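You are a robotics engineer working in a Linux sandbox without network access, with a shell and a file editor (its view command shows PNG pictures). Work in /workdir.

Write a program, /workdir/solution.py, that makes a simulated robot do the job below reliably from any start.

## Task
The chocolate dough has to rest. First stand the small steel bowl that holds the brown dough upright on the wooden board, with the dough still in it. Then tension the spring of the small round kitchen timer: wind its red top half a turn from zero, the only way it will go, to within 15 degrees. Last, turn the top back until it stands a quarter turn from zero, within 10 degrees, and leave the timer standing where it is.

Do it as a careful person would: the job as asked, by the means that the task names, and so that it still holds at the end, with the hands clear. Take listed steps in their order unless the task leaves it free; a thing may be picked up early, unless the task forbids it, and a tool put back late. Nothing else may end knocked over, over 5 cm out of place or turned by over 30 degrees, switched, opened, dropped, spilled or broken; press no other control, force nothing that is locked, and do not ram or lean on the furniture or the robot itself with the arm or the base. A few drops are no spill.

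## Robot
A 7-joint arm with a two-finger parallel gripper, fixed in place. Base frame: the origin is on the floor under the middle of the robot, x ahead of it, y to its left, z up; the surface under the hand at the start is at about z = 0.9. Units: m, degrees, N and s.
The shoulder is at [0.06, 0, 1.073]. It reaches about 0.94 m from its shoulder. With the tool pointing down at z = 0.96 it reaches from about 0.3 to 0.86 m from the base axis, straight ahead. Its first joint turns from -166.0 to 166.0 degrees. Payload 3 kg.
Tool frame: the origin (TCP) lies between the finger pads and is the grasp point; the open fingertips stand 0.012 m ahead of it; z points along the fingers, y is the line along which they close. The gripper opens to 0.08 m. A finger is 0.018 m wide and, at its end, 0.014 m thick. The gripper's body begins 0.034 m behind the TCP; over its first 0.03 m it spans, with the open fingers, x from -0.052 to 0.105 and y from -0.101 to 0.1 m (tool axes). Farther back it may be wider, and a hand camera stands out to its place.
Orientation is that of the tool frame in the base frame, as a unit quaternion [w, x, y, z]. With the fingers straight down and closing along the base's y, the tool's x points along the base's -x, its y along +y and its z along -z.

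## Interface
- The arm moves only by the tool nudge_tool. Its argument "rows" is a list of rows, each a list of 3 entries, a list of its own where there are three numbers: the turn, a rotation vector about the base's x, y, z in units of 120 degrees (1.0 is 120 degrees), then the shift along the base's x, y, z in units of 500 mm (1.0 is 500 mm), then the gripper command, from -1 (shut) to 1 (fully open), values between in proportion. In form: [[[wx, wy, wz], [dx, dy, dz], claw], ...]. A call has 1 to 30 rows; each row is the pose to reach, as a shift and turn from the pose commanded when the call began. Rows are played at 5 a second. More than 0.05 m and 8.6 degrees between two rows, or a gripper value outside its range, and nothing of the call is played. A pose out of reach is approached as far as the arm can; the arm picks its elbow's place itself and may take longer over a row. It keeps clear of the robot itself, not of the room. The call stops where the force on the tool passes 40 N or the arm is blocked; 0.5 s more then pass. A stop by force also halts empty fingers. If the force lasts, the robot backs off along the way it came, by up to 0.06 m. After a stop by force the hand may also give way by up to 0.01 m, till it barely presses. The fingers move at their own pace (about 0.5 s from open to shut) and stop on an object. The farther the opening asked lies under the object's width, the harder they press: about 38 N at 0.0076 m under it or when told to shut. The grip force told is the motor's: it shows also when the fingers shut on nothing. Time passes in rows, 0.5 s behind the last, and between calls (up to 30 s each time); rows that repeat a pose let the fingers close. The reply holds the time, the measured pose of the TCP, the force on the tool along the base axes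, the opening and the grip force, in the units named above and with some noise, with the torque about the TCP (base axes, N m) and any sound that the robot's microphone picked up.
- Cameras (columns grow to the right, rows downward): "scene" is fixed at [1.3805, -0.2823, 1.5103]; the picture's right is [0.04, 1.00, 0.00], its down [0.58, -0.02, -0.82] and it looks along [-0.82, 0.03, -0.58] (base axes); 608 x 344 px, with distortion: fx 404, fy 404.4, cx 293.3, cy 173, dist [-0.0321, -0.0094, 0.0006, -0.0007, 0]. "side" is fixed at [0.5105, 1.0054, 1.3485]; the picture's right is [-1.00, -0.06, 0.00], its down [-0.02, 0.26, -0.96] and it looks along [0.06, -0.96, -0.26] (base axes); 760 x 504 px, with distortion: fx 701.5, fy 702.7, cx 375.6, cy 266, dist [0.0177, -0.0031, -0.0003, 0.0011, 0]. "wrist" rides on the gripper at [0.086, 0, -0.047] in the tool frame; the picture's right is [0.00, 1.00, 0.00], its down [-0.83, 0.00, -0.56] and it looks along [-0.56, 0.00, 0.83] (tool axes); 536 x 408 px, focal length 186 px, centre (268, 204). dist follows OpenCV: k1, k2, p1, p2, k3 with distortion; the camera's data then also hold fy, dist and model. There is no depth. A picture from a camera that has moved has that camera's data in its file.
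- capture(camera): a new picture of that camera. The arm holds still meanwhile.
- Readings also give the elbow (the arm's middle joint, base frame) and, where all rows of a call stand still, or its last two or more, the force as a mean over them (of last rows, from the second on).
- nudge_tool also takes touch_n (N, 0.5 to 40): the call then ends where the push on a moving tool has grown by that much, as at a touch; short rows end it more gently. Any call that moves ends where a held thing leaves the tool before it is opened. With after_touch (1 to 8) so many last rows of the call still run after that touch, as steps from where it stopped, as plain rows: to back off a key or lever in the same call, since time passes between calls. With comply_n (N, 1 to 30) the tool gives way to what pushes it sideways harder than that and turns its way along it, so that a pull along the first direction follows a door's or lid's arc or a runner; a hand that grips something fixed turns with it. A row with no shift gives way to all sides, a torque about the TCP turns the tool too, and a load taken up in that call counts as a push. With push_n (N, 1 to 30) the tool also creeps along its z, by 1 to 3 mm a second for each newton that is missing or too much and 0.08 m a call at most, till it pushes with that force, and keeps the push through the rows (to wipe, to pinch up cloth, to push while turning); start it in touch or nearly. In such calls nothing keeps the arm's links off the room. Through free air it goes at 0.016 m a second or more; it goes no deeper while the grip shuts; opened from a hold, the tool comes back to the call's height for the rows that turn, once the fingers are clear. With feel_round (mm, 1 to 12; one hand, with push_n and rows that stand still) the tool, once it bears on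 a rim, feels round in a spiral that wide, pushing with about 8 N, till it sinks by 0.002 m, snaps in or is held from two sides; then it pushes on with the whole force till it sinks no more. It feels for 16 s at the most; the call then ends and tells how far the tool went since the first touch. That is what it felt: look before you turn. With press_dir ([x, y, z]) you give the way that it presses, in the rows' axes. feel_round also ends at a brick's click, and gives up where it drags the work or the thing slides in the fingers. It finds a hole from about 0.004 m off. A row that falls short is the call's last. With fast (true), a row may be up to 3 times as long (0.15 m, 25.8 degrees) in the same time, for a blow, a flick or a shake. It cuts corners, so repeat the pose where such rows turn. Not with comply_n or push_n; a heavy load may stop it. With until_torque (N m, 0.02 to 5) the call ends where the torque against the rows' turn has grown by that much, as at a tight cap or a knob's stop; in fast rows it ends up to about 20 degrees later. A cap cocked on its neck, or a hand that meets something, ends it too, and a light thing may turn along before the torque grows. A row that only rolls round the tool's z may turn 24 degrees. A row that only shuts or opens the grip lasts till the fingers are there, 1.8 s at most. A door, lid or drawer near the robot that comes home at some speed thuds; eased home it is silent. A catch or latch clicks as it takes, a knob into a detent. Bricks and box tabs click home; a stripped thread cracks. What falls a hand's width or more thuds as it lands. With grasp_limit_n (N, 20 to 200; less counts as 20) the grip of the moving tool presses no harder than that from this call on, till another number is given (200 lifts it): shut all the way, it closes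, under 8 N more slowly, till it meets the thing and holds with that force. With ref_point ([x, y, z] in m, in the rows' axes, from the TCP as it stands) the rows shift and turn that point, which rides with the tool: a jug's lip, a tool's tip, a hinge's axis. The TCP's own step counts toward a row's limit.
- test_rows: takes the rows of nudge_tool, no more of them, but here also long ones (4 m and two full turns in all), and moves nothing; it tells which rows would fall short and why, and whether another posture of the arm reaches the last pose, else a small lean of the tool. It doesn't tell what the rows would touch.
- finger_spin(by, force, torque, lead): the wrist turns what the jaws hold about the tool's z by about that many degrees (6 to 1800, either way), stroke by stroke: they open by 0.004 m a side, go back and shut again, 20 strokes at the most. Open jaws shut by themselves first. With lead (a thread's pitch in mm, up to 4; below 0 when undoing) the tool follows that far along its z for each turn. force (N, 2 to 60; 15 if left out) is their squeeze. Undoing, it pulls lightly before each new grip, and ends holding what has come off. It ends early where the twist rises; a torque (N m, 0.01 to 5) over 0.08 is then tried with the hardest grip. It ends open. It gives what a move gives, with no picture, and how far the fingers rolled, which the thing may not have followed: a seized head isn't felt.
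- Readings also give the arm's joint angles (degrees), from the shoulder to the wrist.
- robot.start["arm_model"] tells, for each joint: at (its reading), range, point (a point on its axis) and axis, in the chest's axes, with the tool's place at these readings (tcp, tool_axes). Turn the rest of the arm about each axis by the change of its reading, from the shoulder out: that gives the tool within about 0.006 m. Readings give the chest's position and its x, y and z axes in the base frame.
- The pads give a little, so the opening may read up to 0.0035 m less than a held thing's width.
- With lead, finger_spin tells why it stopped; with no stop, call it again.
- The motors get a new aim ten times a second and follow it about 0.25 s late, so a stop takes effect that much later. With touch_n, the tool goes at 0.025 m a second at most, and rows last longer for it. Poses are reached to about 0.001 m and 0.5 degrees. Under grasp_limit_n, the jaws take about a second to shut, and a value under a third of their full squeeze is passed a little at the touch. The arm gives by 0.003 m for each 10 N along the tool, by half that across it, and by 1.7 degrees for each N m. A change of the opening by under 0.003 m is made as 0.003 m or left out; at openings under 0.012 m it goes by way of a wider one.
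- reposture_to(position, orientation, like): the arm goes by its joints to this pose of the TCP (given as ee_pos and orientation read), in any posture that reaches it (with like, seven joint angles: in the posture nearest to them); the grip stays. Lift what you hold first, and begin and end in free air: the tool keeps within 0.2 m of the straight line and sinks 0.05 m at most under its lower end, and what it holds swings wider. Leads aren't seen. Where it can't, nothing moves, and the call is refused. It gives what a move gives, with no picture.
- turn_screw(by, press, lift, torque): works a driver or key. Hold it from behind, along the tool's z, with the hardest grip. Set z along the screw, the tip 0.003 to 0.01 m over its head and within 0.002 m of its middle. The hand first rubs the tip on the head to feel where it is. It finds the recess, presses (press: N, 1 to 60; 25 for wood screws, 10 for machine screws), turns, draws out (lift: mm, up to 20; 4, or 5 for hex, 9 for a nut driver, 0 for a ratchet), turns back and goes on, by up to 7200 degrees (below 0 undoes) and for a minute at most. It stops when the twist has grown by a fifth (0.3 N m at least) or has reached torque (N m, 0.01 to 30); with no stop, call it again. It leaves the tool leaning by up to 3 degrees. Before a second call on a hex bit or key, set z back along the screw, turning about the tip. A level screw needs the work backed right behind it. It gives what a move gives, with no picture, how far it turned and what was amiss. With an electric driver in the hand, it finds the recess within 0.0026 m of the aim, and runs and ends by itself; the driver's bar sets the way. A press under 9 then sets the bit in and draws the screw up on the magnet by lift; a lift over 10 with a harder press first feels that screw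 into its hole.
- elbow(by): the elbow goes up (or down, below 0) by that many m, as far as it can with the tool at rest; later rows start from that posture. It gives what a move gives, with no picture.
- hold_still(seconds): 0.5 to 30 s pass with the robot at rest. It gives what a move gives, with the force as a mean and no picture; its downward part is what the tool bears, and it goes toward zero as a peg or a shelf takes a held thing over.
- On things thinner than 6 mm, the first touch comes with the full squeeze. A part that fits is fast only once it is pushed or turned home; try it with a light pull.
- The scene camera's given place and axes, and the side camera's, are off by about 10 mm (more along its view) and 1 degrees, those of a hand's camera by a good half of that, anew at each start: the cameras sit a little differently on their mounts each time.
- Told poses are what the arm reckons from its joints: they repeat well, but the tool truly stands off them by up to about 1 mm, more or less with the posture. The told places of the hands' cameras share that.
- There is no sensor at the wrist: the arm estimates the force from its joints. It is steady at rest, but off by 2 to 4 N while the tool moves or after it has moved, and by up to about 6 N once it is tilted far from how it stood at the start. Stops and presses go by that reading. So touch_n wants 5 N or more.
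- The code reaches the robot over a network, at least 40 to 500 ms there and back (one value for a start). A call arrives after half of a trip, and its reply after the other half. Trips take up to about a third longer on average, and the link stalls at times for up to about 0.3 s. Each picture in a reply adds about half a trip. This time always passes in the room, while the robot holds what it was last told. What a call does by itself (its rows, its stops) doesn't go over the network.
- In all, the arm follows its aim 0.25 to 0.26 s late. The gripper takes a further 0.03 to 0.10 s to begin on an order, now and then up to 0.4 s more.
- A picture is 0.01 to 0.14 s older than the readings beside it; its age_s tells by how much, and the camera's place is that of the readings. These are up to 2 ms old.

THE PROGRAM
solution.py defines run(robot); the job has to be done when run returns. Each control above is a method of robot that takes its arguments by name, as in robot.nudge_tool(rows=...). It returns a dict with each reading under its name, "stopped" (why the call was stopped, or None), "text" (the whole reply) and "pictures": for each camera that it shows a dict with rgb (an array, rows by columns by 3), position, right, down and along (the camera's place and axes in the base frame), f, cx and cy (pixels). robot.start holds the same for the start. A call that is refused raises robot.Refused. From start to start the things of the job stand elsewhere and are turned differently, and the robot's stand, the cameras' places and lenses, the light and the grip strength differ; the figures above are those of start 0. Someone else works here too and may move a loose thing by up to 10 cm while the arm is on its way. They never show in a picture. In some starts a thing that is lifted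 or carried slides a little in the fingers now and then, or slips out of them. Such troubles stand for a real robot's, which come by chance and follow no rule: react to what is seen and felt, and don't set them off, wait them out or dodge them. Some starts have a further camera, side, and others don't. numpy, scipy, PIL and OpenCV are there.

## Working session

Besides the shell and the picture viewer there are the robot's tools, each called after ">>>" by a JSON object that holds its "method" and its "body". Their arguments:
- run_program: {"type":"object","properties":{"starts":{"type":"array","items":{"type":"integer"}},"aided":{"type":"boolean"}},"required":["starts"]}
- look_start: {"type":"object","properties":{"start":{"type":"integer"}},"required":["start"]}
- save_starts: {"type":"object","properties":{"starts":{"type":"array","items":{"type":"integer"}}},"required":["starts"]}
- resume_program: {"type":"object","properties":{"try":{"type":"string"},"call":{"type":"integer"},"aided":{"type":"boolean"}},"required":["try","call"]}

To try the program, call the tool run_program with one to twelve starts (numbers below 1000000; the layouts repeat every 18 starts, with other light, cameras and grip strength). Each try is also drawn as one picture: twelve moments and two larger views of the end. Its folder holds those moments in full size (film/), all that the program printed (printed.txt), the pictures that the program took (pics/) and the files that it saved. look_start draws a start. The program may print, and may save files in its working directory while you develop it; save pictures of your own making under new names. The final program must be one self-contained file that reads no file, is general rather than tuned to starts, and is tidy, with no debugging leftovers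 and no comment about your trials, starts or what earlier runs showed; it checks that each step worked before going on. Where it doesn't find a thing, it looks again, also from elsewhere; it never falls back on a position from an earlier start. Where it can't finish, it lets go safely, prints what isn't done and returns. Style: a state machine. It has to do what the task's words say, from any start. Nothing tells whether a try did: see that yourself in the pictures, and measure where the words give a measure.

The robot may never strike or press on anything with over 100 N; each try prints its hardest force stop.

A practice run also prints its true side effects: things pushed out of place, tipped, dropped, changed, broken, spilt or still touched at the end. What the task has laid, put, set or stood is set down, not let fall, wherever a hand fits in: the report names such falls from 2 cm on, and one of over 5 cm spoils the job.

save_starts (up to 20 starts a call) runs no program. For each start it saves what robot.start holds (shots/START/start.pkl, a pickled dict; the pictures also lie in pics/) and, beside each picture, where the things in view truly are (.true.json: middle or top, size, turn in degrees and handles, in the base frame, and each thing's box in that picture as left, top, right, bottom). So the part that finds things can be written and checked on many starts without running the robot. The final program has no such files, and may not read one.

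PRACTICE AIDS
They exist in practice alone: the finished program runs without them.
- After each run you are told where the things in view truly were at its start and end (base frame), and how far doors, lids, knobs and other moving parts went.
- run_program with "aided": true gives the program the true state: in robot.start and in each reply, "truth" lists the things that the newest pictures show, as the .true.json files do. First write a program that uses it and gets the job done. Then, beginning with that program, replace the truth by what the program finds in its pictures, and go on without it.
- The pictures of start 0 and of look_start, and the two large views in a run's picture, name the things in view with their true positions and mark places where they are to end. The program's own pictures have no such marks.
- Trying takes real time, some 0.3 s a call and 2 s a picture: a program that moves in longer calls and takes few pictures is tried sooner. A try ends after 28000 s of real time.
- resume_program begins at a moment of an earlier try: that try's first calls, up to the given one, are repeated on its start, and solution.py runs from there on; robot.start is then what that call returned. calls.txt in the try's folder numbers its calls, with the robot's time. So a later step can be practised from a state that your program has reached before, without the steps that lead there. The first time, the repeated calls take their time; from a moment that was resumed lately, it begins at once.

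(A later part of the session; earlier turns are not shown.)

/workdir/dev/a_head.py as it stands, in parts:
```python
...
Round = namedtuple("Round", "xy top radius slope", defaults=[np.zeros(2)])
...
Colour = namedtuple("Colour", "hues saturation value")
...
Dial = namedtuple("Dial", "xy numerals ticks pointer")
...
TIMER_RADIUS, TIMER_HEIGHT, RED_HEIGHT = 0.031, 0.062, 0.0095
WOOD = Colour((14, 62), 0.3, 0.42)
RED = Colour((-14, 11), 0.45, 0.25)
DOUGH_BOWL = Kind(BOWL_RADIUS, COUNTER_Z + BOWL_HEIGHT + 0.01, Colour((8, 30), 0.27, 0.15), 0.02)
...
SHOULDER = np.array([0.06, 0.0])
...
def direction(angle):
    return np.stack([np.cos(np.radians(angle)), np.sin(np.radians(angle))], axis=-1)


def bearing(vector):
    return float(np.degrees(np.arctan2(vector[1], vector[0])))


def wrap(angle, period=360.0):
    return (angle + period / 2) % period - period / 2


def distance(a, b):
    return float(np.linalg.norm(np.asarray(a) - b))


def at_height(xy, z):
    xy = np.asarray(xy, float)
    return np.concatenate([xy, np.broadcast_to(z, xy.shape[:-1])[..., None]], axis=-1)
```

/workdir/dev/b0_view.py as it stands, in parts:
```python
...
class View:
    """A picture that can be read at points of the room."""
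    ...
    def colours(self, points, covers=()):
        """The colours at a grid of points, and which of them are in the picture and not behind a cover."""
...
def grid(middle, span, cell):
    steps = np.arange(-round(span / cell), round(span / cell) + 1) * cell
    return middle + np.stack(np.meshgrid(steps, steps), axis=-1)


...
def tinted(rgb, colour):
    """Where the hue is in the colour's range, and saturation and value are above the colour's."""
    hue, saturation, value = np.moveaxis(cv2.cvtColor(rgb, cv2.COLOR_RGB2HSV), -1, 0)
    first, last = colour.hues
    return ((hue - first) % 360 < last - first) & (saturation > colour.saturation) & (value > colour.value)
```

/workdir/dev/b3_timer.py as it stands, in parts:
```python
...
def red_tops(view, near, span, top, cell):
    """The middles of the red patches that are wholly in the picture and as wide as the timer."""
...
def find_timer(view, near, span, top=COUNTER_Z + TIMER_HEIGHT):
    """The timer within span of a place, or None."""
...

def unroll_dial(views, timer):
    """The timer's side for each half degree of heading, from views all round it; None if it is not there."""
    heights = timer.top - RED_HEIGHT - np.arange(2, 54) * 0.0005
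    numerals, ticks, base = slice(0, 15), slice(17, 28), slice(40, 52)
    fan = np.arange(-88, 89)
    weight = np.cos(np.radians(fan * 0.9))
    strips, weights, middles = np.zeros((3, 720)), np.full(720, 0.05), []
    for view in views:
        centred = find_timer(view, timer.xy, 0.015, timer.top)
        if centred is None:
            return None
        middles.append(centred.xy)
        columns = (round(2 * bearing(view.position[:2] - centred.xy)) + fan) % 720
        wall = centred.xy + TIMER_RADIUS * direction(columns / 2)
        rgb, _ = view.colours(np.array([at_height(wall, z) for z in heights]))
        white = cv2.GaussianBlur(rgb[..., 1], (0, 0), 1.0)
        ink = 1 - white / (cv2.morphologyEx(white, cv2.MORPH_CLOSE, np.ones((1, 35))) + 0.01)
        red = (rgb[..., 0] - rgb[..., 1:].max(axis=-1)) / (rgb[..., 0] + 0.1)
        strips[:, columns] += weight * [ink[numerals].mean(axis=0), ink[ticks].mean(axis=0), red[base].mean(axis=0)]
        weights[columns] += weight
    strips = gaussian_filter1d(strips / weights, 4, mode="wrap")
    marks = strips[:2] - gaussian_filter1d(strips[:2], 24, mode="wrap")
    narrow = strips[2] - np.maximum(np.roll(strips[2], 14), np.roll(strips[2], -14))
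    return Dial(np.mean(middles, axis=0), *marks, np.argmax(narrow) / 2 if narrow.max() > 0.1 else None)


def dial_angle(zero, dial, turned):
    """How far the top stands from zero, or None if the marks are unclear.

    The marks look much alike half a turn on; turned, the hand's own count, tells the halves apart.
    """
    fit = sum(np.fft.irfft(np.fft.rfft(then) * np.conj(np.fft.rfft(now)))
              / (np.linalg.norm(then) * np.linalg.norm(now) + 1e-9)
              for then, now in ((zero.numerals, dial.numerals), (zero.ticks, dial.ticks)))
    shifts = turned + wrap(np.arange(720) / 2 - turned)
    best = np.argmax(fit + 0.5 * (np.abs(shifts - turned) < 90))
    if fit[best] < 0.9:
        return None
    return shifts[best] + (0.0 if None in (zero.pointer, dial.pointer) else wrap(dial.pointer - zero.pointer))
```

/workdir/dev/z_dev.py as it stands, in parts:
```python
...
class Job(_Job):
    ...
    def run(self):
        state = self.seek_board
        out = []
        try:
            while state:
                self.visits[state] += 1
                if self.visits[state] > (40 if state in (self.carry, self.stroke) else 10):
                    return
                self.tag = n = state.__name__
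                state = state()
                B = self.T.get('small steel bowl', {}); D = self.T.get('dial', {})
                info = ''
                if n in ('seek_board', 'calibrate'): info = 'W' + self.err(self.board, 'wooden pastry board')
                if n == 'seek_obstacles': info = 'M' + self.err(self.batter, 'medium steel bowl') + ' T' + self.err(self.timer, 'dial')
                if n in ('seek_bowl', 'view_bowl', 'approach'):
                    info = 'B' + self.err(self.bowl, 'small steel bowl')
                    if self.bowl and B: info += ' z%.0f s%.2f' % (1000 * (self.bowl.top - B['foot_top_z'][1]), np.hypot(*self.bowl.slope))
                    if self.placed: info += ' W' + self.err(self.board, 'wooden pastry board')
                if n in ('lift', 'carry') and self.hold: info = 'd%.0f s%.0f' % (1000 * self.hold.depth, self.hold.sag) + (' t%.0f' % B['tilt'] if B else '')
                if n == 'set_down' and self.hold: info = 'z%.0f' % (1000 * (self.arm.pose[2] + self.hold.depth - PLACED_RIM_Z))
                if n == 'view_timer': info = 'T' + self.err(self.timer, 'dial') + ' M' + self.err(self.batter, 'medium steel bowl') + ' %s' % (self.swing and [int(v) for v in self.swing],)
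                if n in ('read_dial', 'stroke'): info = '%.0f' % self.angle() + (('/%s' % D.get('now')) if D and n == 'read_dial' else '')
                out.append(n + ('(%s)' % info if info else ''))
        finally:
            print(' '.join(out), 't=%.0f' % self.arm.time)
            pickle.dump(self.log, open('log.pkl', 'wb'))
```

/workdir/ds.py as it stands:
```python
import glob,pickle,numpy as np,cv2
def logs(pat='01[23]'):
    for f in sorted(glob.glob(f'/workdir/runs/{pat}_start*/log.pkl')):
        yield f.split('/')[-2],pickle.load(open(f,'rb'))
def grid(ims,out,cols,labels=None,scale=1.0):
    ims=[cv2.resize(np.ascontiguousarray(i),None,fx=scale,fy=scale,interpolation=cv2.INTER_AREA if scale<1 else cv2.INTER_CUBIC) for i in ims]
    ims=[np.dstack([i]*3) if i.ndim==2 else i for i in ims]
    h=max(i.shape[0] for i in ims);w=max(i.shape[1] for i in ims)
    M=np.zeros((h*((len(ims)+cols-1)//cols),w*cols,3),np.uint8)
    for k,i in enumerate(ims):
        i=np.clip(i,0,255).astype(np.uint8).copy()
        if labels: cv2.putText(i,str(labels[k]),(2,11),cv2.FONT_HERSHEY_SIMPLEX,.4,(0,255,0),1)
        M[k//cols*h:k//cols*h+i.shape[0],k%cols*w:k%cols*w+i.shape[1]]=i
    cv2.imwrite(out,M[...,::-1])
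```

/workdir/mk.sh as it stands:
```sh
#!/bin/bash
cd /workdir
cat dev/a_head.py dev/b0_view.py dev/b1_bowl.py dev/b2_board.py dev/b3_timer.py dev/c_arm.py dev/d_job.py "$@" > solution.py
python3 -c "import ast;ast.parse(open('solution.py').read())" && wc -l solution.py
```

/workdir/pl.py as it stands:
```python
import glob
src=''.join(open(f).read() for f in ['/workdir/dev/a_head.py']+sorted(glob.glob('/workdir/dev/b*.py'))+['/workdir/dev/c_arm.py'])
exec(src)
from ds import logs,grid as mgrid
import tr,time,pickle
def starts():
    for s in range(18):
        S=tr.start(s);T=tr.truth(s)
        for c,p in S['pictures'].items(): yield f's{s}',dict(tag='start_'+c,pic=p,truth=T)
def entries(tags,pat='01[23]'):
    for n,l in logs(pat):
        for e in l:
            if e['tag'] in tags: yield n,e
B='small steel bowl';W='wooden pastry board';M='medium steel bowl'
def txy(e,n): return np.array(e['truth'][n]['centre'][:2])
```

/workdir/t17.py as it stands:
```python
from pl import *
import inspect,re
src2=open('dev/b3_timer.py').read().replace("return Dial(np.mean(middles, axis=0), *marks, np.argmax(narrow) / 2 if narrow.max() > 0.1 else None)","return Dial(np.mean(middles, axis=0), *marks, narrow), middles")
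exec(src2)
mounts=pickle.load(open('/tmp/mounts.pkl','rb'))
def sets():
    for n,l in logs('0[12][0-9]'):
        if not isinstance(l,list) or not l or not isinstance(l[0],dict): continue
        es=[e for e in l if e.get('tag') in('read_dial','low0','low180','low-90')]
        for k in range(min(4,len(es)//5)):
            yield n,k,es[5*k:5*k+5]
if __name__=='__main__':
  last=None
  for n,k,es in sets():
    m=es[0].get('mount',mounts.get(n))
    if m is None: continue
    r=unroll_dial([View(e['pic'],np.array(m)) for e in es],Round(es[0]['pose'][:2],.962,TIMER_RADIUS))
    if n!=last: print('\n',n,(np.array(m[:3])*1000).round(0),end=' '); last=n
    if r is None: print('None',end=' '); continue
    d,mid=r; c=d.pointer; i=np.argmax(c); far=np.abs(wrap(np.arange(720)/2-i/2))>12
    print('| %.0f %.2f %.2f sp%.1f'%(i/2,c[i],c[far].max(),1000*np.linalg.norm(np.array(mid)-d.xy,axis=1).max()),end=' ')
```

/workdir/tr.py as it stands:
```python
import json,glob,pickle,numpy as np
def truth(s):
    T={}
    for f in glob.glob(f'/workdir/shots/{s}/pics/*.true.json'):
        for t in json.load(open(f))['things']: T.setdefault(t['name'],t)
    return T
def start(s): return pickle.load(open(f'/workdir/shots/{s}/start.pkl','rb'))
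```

View /tmp/a.png

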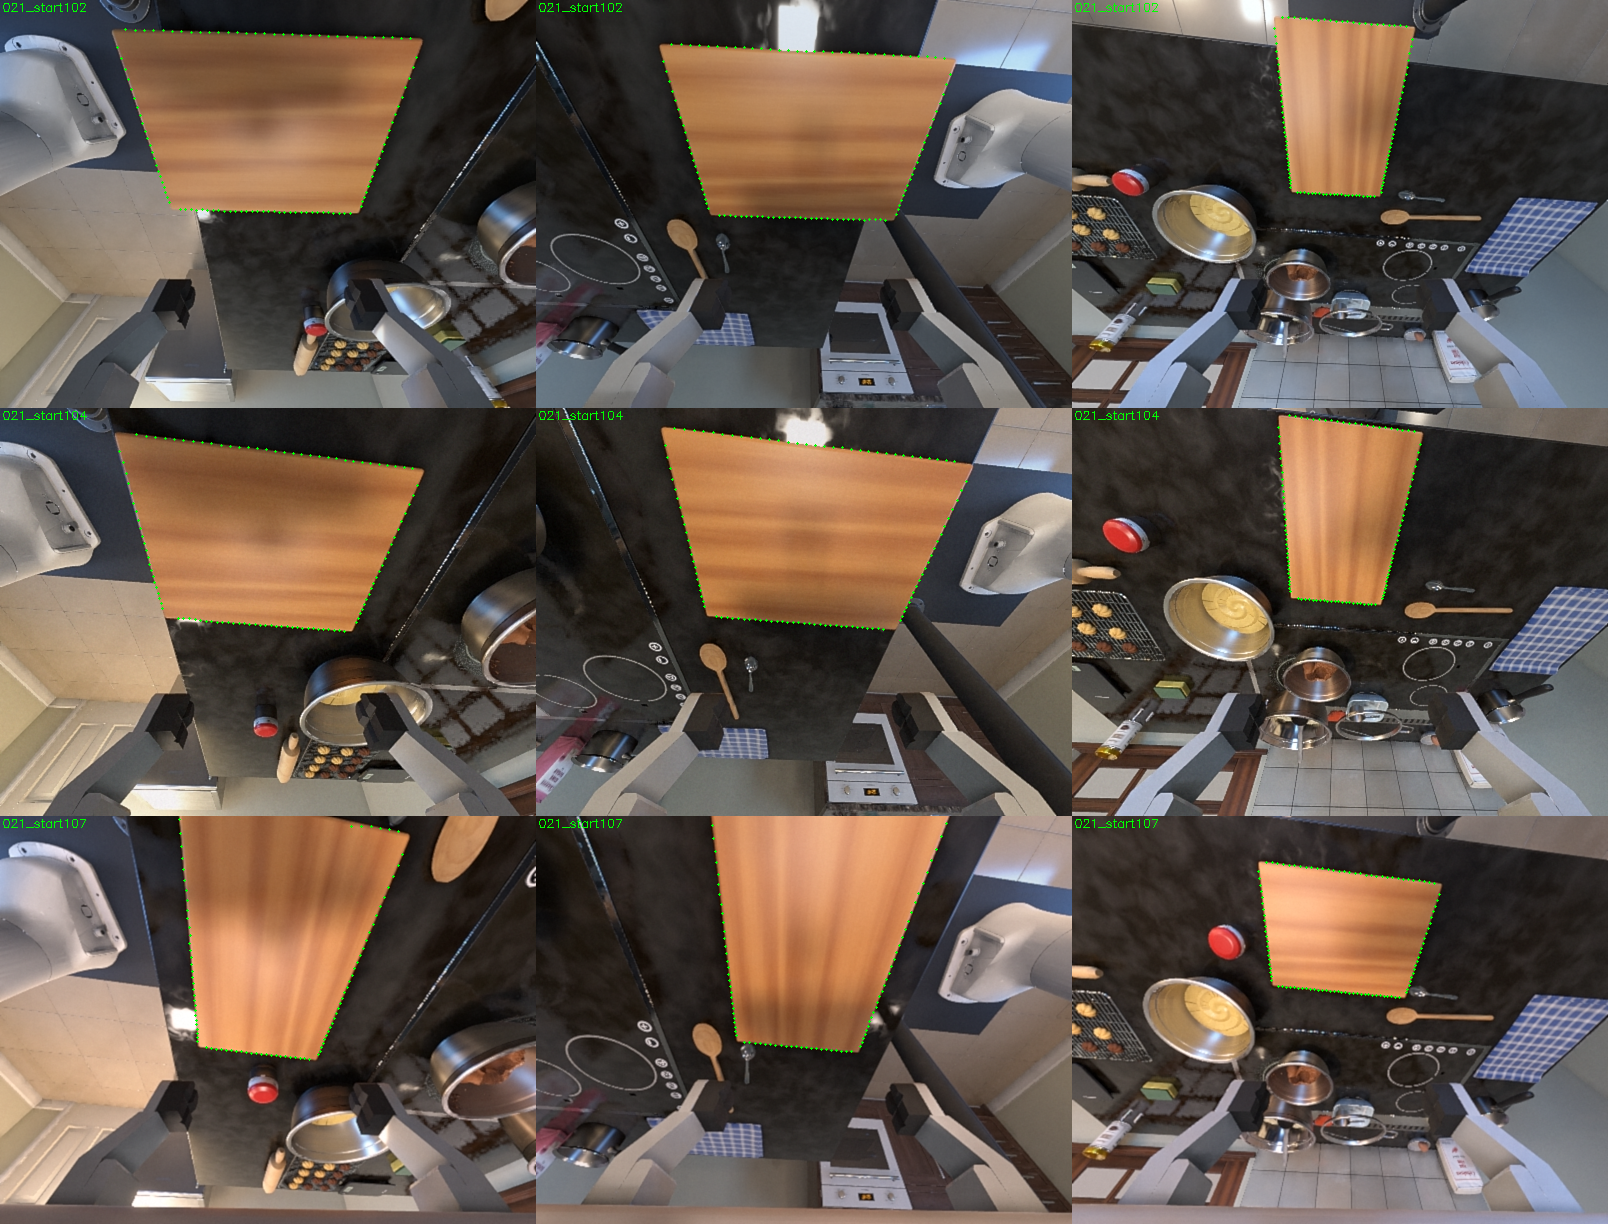

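```bash
cd /workdir && cat > t19.py <<'E'
from t17 import *
ims=[];labs=[]
for n,k,es in sets():
    m=es[0].get('mount',mounts.get(n))
    if m is None or k>0: continue
    vs=[View(e['pic'],np.array(m)) for e in es]
    c=[find_timer(v,es[0]['pose'][:2],.015) for v in vs]
    med=np.median([t.xy for t in c if t],axis=0)
    for v,t in zip(vs,c):
        if t is None or distance(t.xy,med)>.004:
            rgb,seen=v.colours(at_height(grid(med,.07,.0004),.962-RED_HEIGHT))
            im=rgb*255; im2=im.copy(); im2[tinted(rgb,RED)]=(0,255,0)
            ims+= [im,im2]; labs+=[n,'%s'%(t and round(1000*distance(t.xy,med)))]
mgrid(ims[:24],'/tmp/a.png',6,labs,.7)
E
python3 t19.py
```

```text
(no output)
```

View /tmp/a.png

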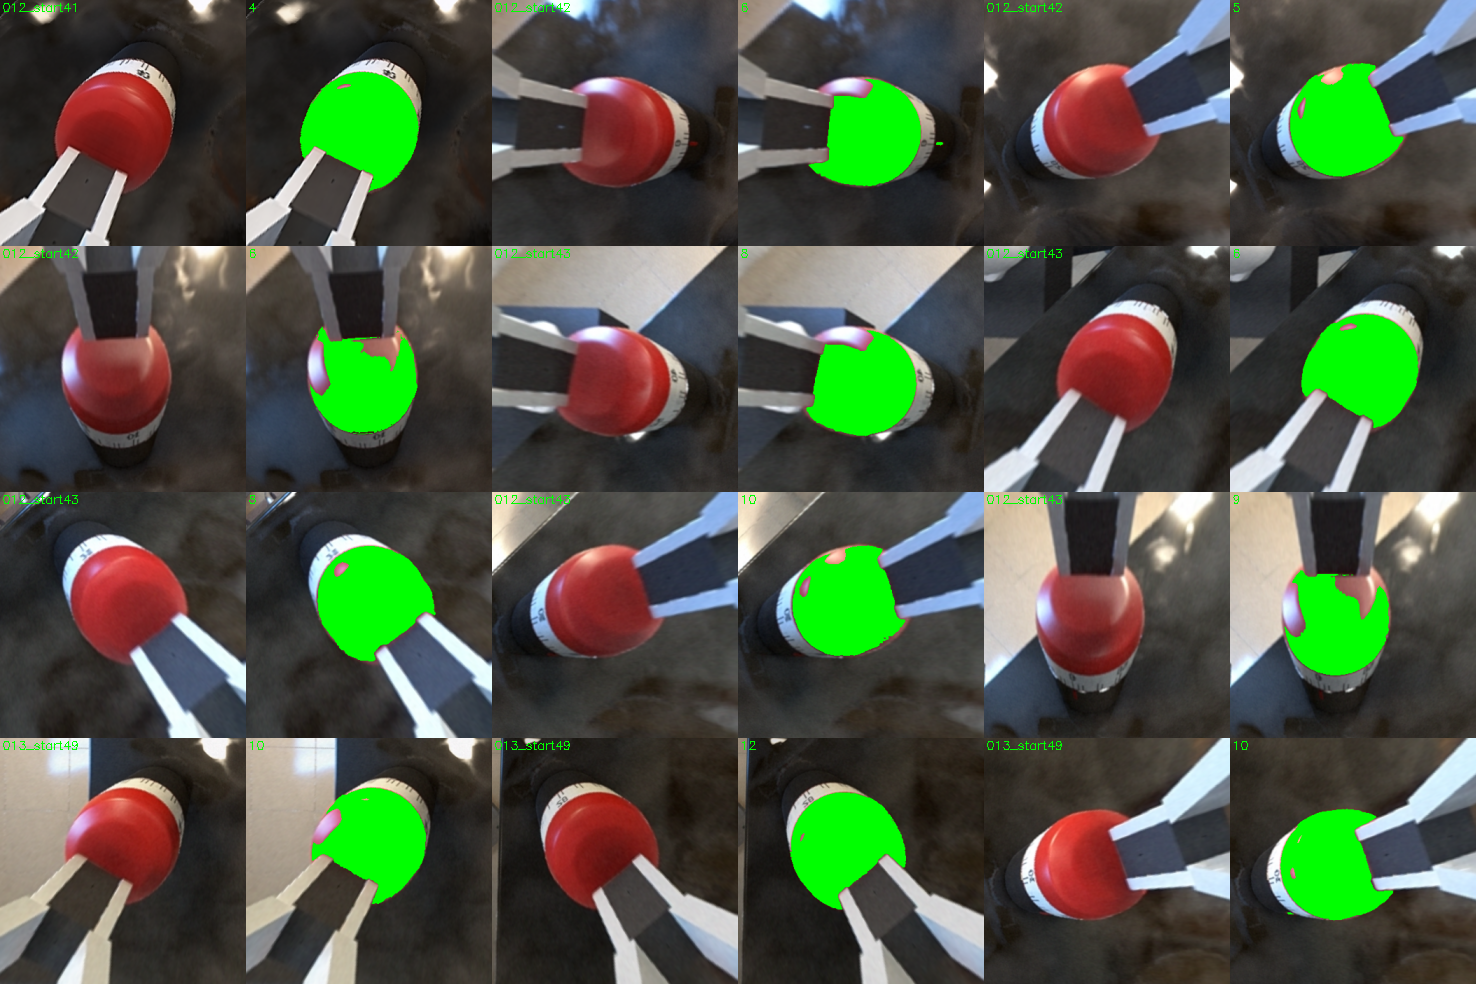

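```bash
cd /workdir && sed -i 's/if m is None or k>0: continue/if m is None or k>2 or n<"02": continue/' t19.py && python3 t19.py
```

```text
(no output)
```

View /tmp/a.png

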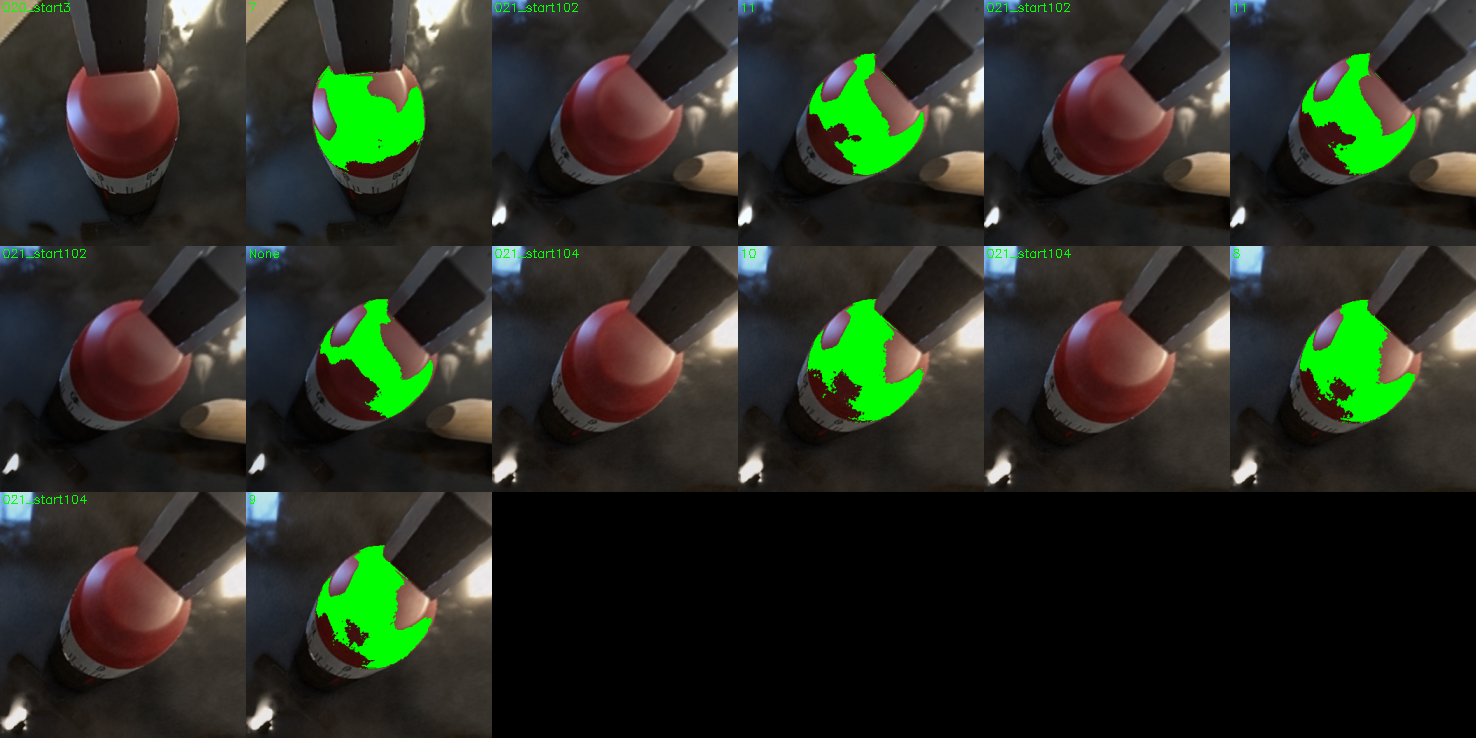

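```bash
cd /workdir && python3 - <<'E'
p='dev/a_head.py'; s=open(p).read()
s=s.replace("RED = Colour((-14, 11), 0.45, 0.25)","RED = Colour((-14, 11), 0.45, 0.1)"); open(p,'w').write(s)
p='dev/b3_timer.py'; s=open(p).read()
a=s.index("def unroll_dial"); 
s=s[:a]+'''def unroll_dial(views, timer):
    """The timer's side for each half degree of heading, from views all round it; None if it is not there."""
    sightings = [(view, find_timer(view, timer.xy, 0.02, timer.top)) for view in views]
    sightings = [(view, seen.xy) for view, seen in sightings if seen]
    if len(sightings) < len(views) - 1:
        return None
    heights = timer.top - RED_HEIGHT - np.arange(2, 54) * 0.0005
    numerals, ticks, base = slice(0, 15), slice(17, 28), slice(40, 52)
    fan = np.arange(-88, 89)
    weight = np.cos(np.radians(fan * 0.9))
    strips, weights = np.zeros((3, 720)), np.full(720, 0.05)
    for view, xy in sightings:
        columns = (round(2 * bearing(view.position[:2] - xy)) + fan) % 720
        wall = xy + TIMER_RADIUS * direction(columns / 2)
        rgb, _ = view.colours(np.array([at_height(wall, z) for z in heights]))
        white = cv2.GaussianBlur(rgb[..., 1], (0, 0), 1.0)
        ink = 1 - white / (cv2.morphologyEx(white, cv2.MORPH_CLOSE, np.ones((1, 35))) + 0.01)
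        red = (rgb[..., 0] - rgb[..., 1:].max(axis=-1)) / (rgb[..., 0] + 0.1)
        strips[:, columns] += weight * [ink[numerals].mean(axis=0), ink[ticks].mean(axis=0), red[base].mean(axis=0)]
        weights[columns] += weight
    strips = gaussian_filter1d(strips / weights, 4, mode="wrap")
    marks = strips[:2] - gaussian_filter1d(strips[:2], 24, mode="wrap")
    narrow = strips[2] - np.maximum(np.roll(strips[2], 14), np.roll(strips[2], -14))
    middle = np.mean([xy for _, xy in sightings], axis=0)
    return Dial(middle, *marks, np.argmax(narrow) / 2 if narrow.max() > 0.1 else None)


def dial_angle(zero, dial, turned):
    """How far the top stands from zero, or None if the marks are unclear.

    The marks look alike half a turn on; turned, the hand's own count, tells the halves apart.
    """
    fit = sum(np.fft.irfft(np.fft.rfft(then) * np.conj(np.fft.rfft(now)))
              / (np.linalg.norm(then) * np.linalg.norm(now) + 1e-9)
              for then, now in ((zero.numerals, dial.numerals), (zero.ticks, dial.ticks))).reshape(2, -1).mean(axis=0)
    if fit.max() < 1.1:
        return None
    base_turn = 0.0 if None in (zero.pointer, dial.pointer) else wrap(dial.pointer - zero.pointer)
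    return turned + wrap(np.argmax(fit) / 2 + base_turn - turned, 180.0)
'''
open(p,'w').write(s)
E
cat > t20.py <<'E'
from pl import *
mounts=pickle.load(open('/tmp/mounts.pkl','rb'))
def sets(pat='0[1-9][0-9]'):
    for n,l in logs(pat):
        if not isinstance(l,list) or not l or not isinstance(l[0],dict): continue
        es=[e for e in l if e.get('tag') in('read_dial','low0','low180','low-90')]
        for k in range(min(4,len(es)//5)):
            yield n,k,es[5*k:5*k+5]
if __name__=='__main__':
  for n,k,es in sets():
    m=es[0].get('mount',mounts.get(n))
    if m is None: continue
    vs=[View(e['pic'],np.array(m)) for e in es]
    d=unroll_dial(vs,Round(es[0]['pose'][:2],.962,TIMER_RADIUS))
    if k==0: zero=d; print('\n',n,end=' ')
    c=[find_timer(v,es[0]['pose'][:2],.02) for v in vs]
    sp=max(1000*distance(t.xy,d.xy) if t else 99 for t in c)
    fit = sum(np.fft.irfft(np.fft.rfft(then) * np.conj(np.fft.rfft(now)))/ (np.linalg.norm(then) * np.linalg.norm(now) + 1e-9) for then, now in ((zero.numerals, d.numerals), (zero.ticks, d.ticks))).reshape(2, -1).mean(axis=0)
    i=np.argmax(fit); far=np.abs(wrap(np.arange(360)/2-i/2,180))>12
    print('| sp%.1f %s/%s %.2f %.2f p%s'%(sp,dial_angle(zero,d,[0,180,90,90][k]),es[-1]['truth'].get('dial',{}).get('now'),fit[i],fit[far].max(),d.pointer),end=' ')
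E
python3 t20.py
```

```text
 012_start20 | sp2.2 0.0/0.0 1.80 0.86 p19.5 | sp2.4 175.5/174.6 1.76 0.93 p19.0 | sp2.2 80.5/79.7 1.72 0.91 p17.0 
 012_start36 | sp1.0 0.0/0.0 1.81 0.79 p179.0 | sp0.9 178.0/177.3 1.71 0.85 p179.5 | sp0.8 84.0/83.5 1.59 0.87 p179.0 
 012_start37 | sp1.2 0.0/0.0 1.65 0.72 p46.0 | sp1.0 175.0/174.9 1.63 0.80 p45.0 | sp1.1 80.0/79.2 1.59 0.81 p43.0 
 012_start39 | sp3.1 0.0/0.0 1.72 0.81 p120.5 | sp3.4 175.5/174.0 1.67 0.81 p119.5 | sp3.3 78.0/77.5 1.57 0.86 p116.0 
 012_start40 | sp1.1 0.0/0.0 1.63 0.81 p178.0 | sp1.2 176.0/174.4 1.59 0.76 p177.0 | sp1.1 81.0/80.7 1.50 0.94 p176.0 
 012_start41 | sp3.1 0.0/0.0 1.73 0.84 p56.0 | sp3.2 177.0/176.5 1.72 0.84 p55.0 | sp3.1 82.0/81.9 1.55 0.86 p54.0 
 012_start42 | sp5.1 0.0/0.0 1.65 0.84 p12.0 | sp5.1 175.0/174.6 1.57 0.83 p9.5 | sp5.0 81.5/80.7 1.47 0.89 p9.5 
 012_start43 | sp9.0 0.0/0.0 1.68 0.76 p113.0 | sp9.0 177.0/176.3 1.58 0.81 p112.5 | sp8.9 81.5/80.9 1.28 0.82 p111.5 
 012_start44 | sp2.2 0.0/0.0 1.67 0.84 p32.5 | sp2.0 176.0/175.7 1.66 0.91 p30.5 | sp2.0 82.0/81.7 1.52 0.94 p29.5 
 013_start45 | sp2.2 0.0/0.0 1.73 0.85 p282.0 | sp2.3 180.0/178.9 1.68 0.84 p284.0 | sp2.2 85.0/84.7 1.56 0.86 p282.0 
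 013_start47 | sp3.2 0.0/0.0 1.77 0.84 p159.5 | sp3.1 179.0/178.0 1.67 0.84 p161.0 | sp3.2 83.5/82.0 1.50 0.90 p159.0 
 013_start48 | sp2.5 0.0/0.0 1.72 0.82 p263.5 | sp2.5 173.0/172.9 1.67 0.83 p260.0 | sp2.5 79.0/78.1 1.57 0.90 p260.0 
 013_start49 | sp9.7 0.0/0.0 1.81 0.84 p110.5 | sp9.6 176.5/176.1 1.69 0.85 p109.5 | sp9.7 82.5/82.1 1.64 0.88 p109.5 
 013_start50 | sp1.4 0.0/0.0 1.78 0.89 p109.5 | sp1.3 179.0/177.6 1.72 0.88 p110.5 | sp1.3 85.0/84.2 1.69 0.92 p110.0 
 013_start51 | sp1.7 0.0/0.0 1.78 0.86 p42.0 | sp1.7 175.0/174.3 1.76 0.89 p41.0 | sp1.7 82.0/81.2 1.71 0.91 p41.0 
 013_start53 | sp1.0 0.0/0.0 1.70 0.82 p19.0 | sp1.2 175.0/175.0 1.67 0.84 p18.0 | sp1.1 78.0/77.5 1.68 0.88 p15.0 
 020_start0 | sp1.8 0.0/0.0 1.75 0.78 p180.0 | sp1.9 180.5/178.9 1.66 0.79 p179.5 | sp1.8 92.0/90.8 1.48 0.83 p179.5 
 020_start10 | sp2.0 0.0/0.0 1.66 0.81 p339.5 | sp2.0 179.0/178.2 1.62 0.81 p336.0 | sp2.1 91.0/90.5 1.54 0.87 p335.0 
 020_start3 | sp1.0 0.0/0.0 1.85 0.90 p118.0 | sp1.2 181.0/179.1 1.80 0.90 p118.0 | sp1.1 92.5/90.4 1.73 0.89 p117.5 
 021_start101 | sp1.1 0.0/None 1.80 0.86 p159.0 | sp1.0 182.5/None 1.74 0.88 p160.5 | sp1.2 90.0/None 1.51 0.80 p159.0 
 021_start102 | sp2.2 0.0/None 1.68 0.84 p268.0 | sp2.3 179.5/None 1.70 0.85 p266.0 | sp2.1 172.0/None 1.67 0.87 p260.0 | sp2.1 169.5/None 1.66 0.87 p260.0 
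 021_start103 | sp2.0 0.0/None 1.66 0.84 p107.5 | sp2.2 178.5/None 1.63 0.87 p106.0 | sp2.4 91.0/None 1.53 0.85 p105.5 
 021_start104 | sp1.6 0.0/None 1.73 0.85 p111.0 | sp1.6 181.0/None 1.67 0.85 p111.0 | sp1.7 173.5/None 1.66 0.82 p104.5 | sp1.6 174.0/None 1.70 0.89 p104.5 
 021_start105 | sp2.0 0.0/None 1.66 0.86 p42.0 | sp2.0 180.0/None 1.63 0.84 p41.0 | sp2.2 91.5/None 1.55 0.83 p40.5 
 021_start106 | sp2.4 0.0/None 1.76 0.88 p44.5 | sp2.3 177.0/None 1.69 0.82 p40.5 | sp2.6 90.5/None 1.67 0.86 p41.0 
 021_start107 | sp2.0 0.0/None 1.62 0.74 p18.0 | sp2.2 181.5/None 1.59 0.79 p17.5 | sp2.2 96.0/None 1.56 0.85 p17.5 
 021_start108 | sp2.1 0.0/None 1.72 0.72 p179.5 | sp2.1 180.0/None 1.68 0.80 p179.0 | sp2.4 92.5/None 1.44 0.86 p180.5 
```

```bash
cd /workdir && cat > t21.py <<'E'
from pl import *
from collections import defaultdict
R=defaultdict(list)
items=list(starts())+list(entries(['start_scene','start_side','start_wrist','over_board','over_bowl','placed2','timer1','carried_scene']))
for n,e in items:
    if 'dial' not in e['truth']: continue
    v=View(e['pic']); c=list(red_tops(v,SHOULDER,.95,.962,.003)); t=find_timer(v,SHOULDER,.85)
    R[e['tag']].append('%d:%s'%(len(c),t and round(1000*distance(t.xy,txy(e,'dial')))))
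for k in R: print(k,' '.join(R[k]))
E
python3 t21.py
```

```text
start_scene 1:14 1:21 1:10 1:24 1:12 1:19 1:20 1:24 1:28 1:22 1:13 1:31 1:27 0:None 1:41 1:29 1:46 1:27 1:8 1:38 1:11 1:6 1:15 1:28 1:43 1:27 1:6 1:15 1:18 1:60 1:13 1:27 1:1 1:23
start_wrist 0:None 1:1 1:7 1:5 1:8 1:11 0:None 1:8 1:4 0:None 0:None 1:1 0:None 1:9 1:4 1:9 1:4 1:36 0:None 1:6 1:21 1:2 1:4 1:7 1:7 1:10 0:None 1:17 0:None 1:9 0:None 1:5 1:6 1:0
start_side 0:None 1:17 1:11 1:19 0:None 1:15 1:7 1:10 1:25 1:2 1:5 1:14 1:10 1:5 1:10 1:14 1:2 1:18 1:13 1:9 1:3 1:9 0:None 1:11 1:11 1:24 1:28 1:48 1:19 1:15 0:None 1:31 0:None 1:12
over_board 1:3 1:8 1:9 1:5 1:10 1:7 0:None 0:None 0:None 0:None 0:None 1:2 1:20 1:14 1:10 1:7
over_bowl 0:None 0:None 0:None 0:None 0:None 0:None 0:None 0:None 0:None 0:None 0:None 0:None 0:None 0:None 0:None 0:None
carried_scene 1:8 1:37 1:11 1:6 1:15 1:28 1:43 1:27 1:6 1:16 1:18 1:59 1:13 1:27 1:1 1:23
placed2 0:None 0:None 0:None 0:None 0:None 0:None 0:None 0:None 0:None 0:None 0:None 0:None 0:None 0:None 0:None 0:None
timer1 1:4 1:1 1:6 1:5 1:4 1:3 1:6 1:7 1:2 1:4 1:9 1:5 1:11 1:5 1:2 1:3
```

```bash
cd /workdir && python3 - <<'E'
p='dev/b3_timer.py'; s=open(p).read()
s=s.replace("return turned + wrap(np.argmax(fit) / 2 + base_turn - turned, 180.0)","return turned + wrap(np.argmax(fit) / 2 - turned, 180.0) + base_turn"); open(p,'w').write(s)
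p='dev/z_dev.py'; s=open(p).read()
s=s.replace("""                out.append(n + ('(%s)' % info if info else ''))""","""                if not self.T and n in ('seek_board', 'calibrate', 'seek_obstacles', 'seek_bowl', 'view_bowl', 'approach'): info = ''
                if not self.T and n == 'view_timer': info = '%s' % (self.swing and [int(v) for v in self.swing],)
                short = {'seek_board': 'sW', 'calibrate': 'cal', 'seek_obstacles': 'sO', 'seek_bowl': 'sB', 'view_bowl': 'vB', 'approach': 'ap', 'carry': 'c', 'view_timer': 'vT', 'read_dial': 'R', 'lower_hand': 'lh', 'stroke': 's'}
                out.append(short.get(n, n) + ('(%s)' % info if info else ''))""")
open(p,'w').write(s)
E
./mk.sh dev/z_dev.py
```

```text
977 solution.py
```

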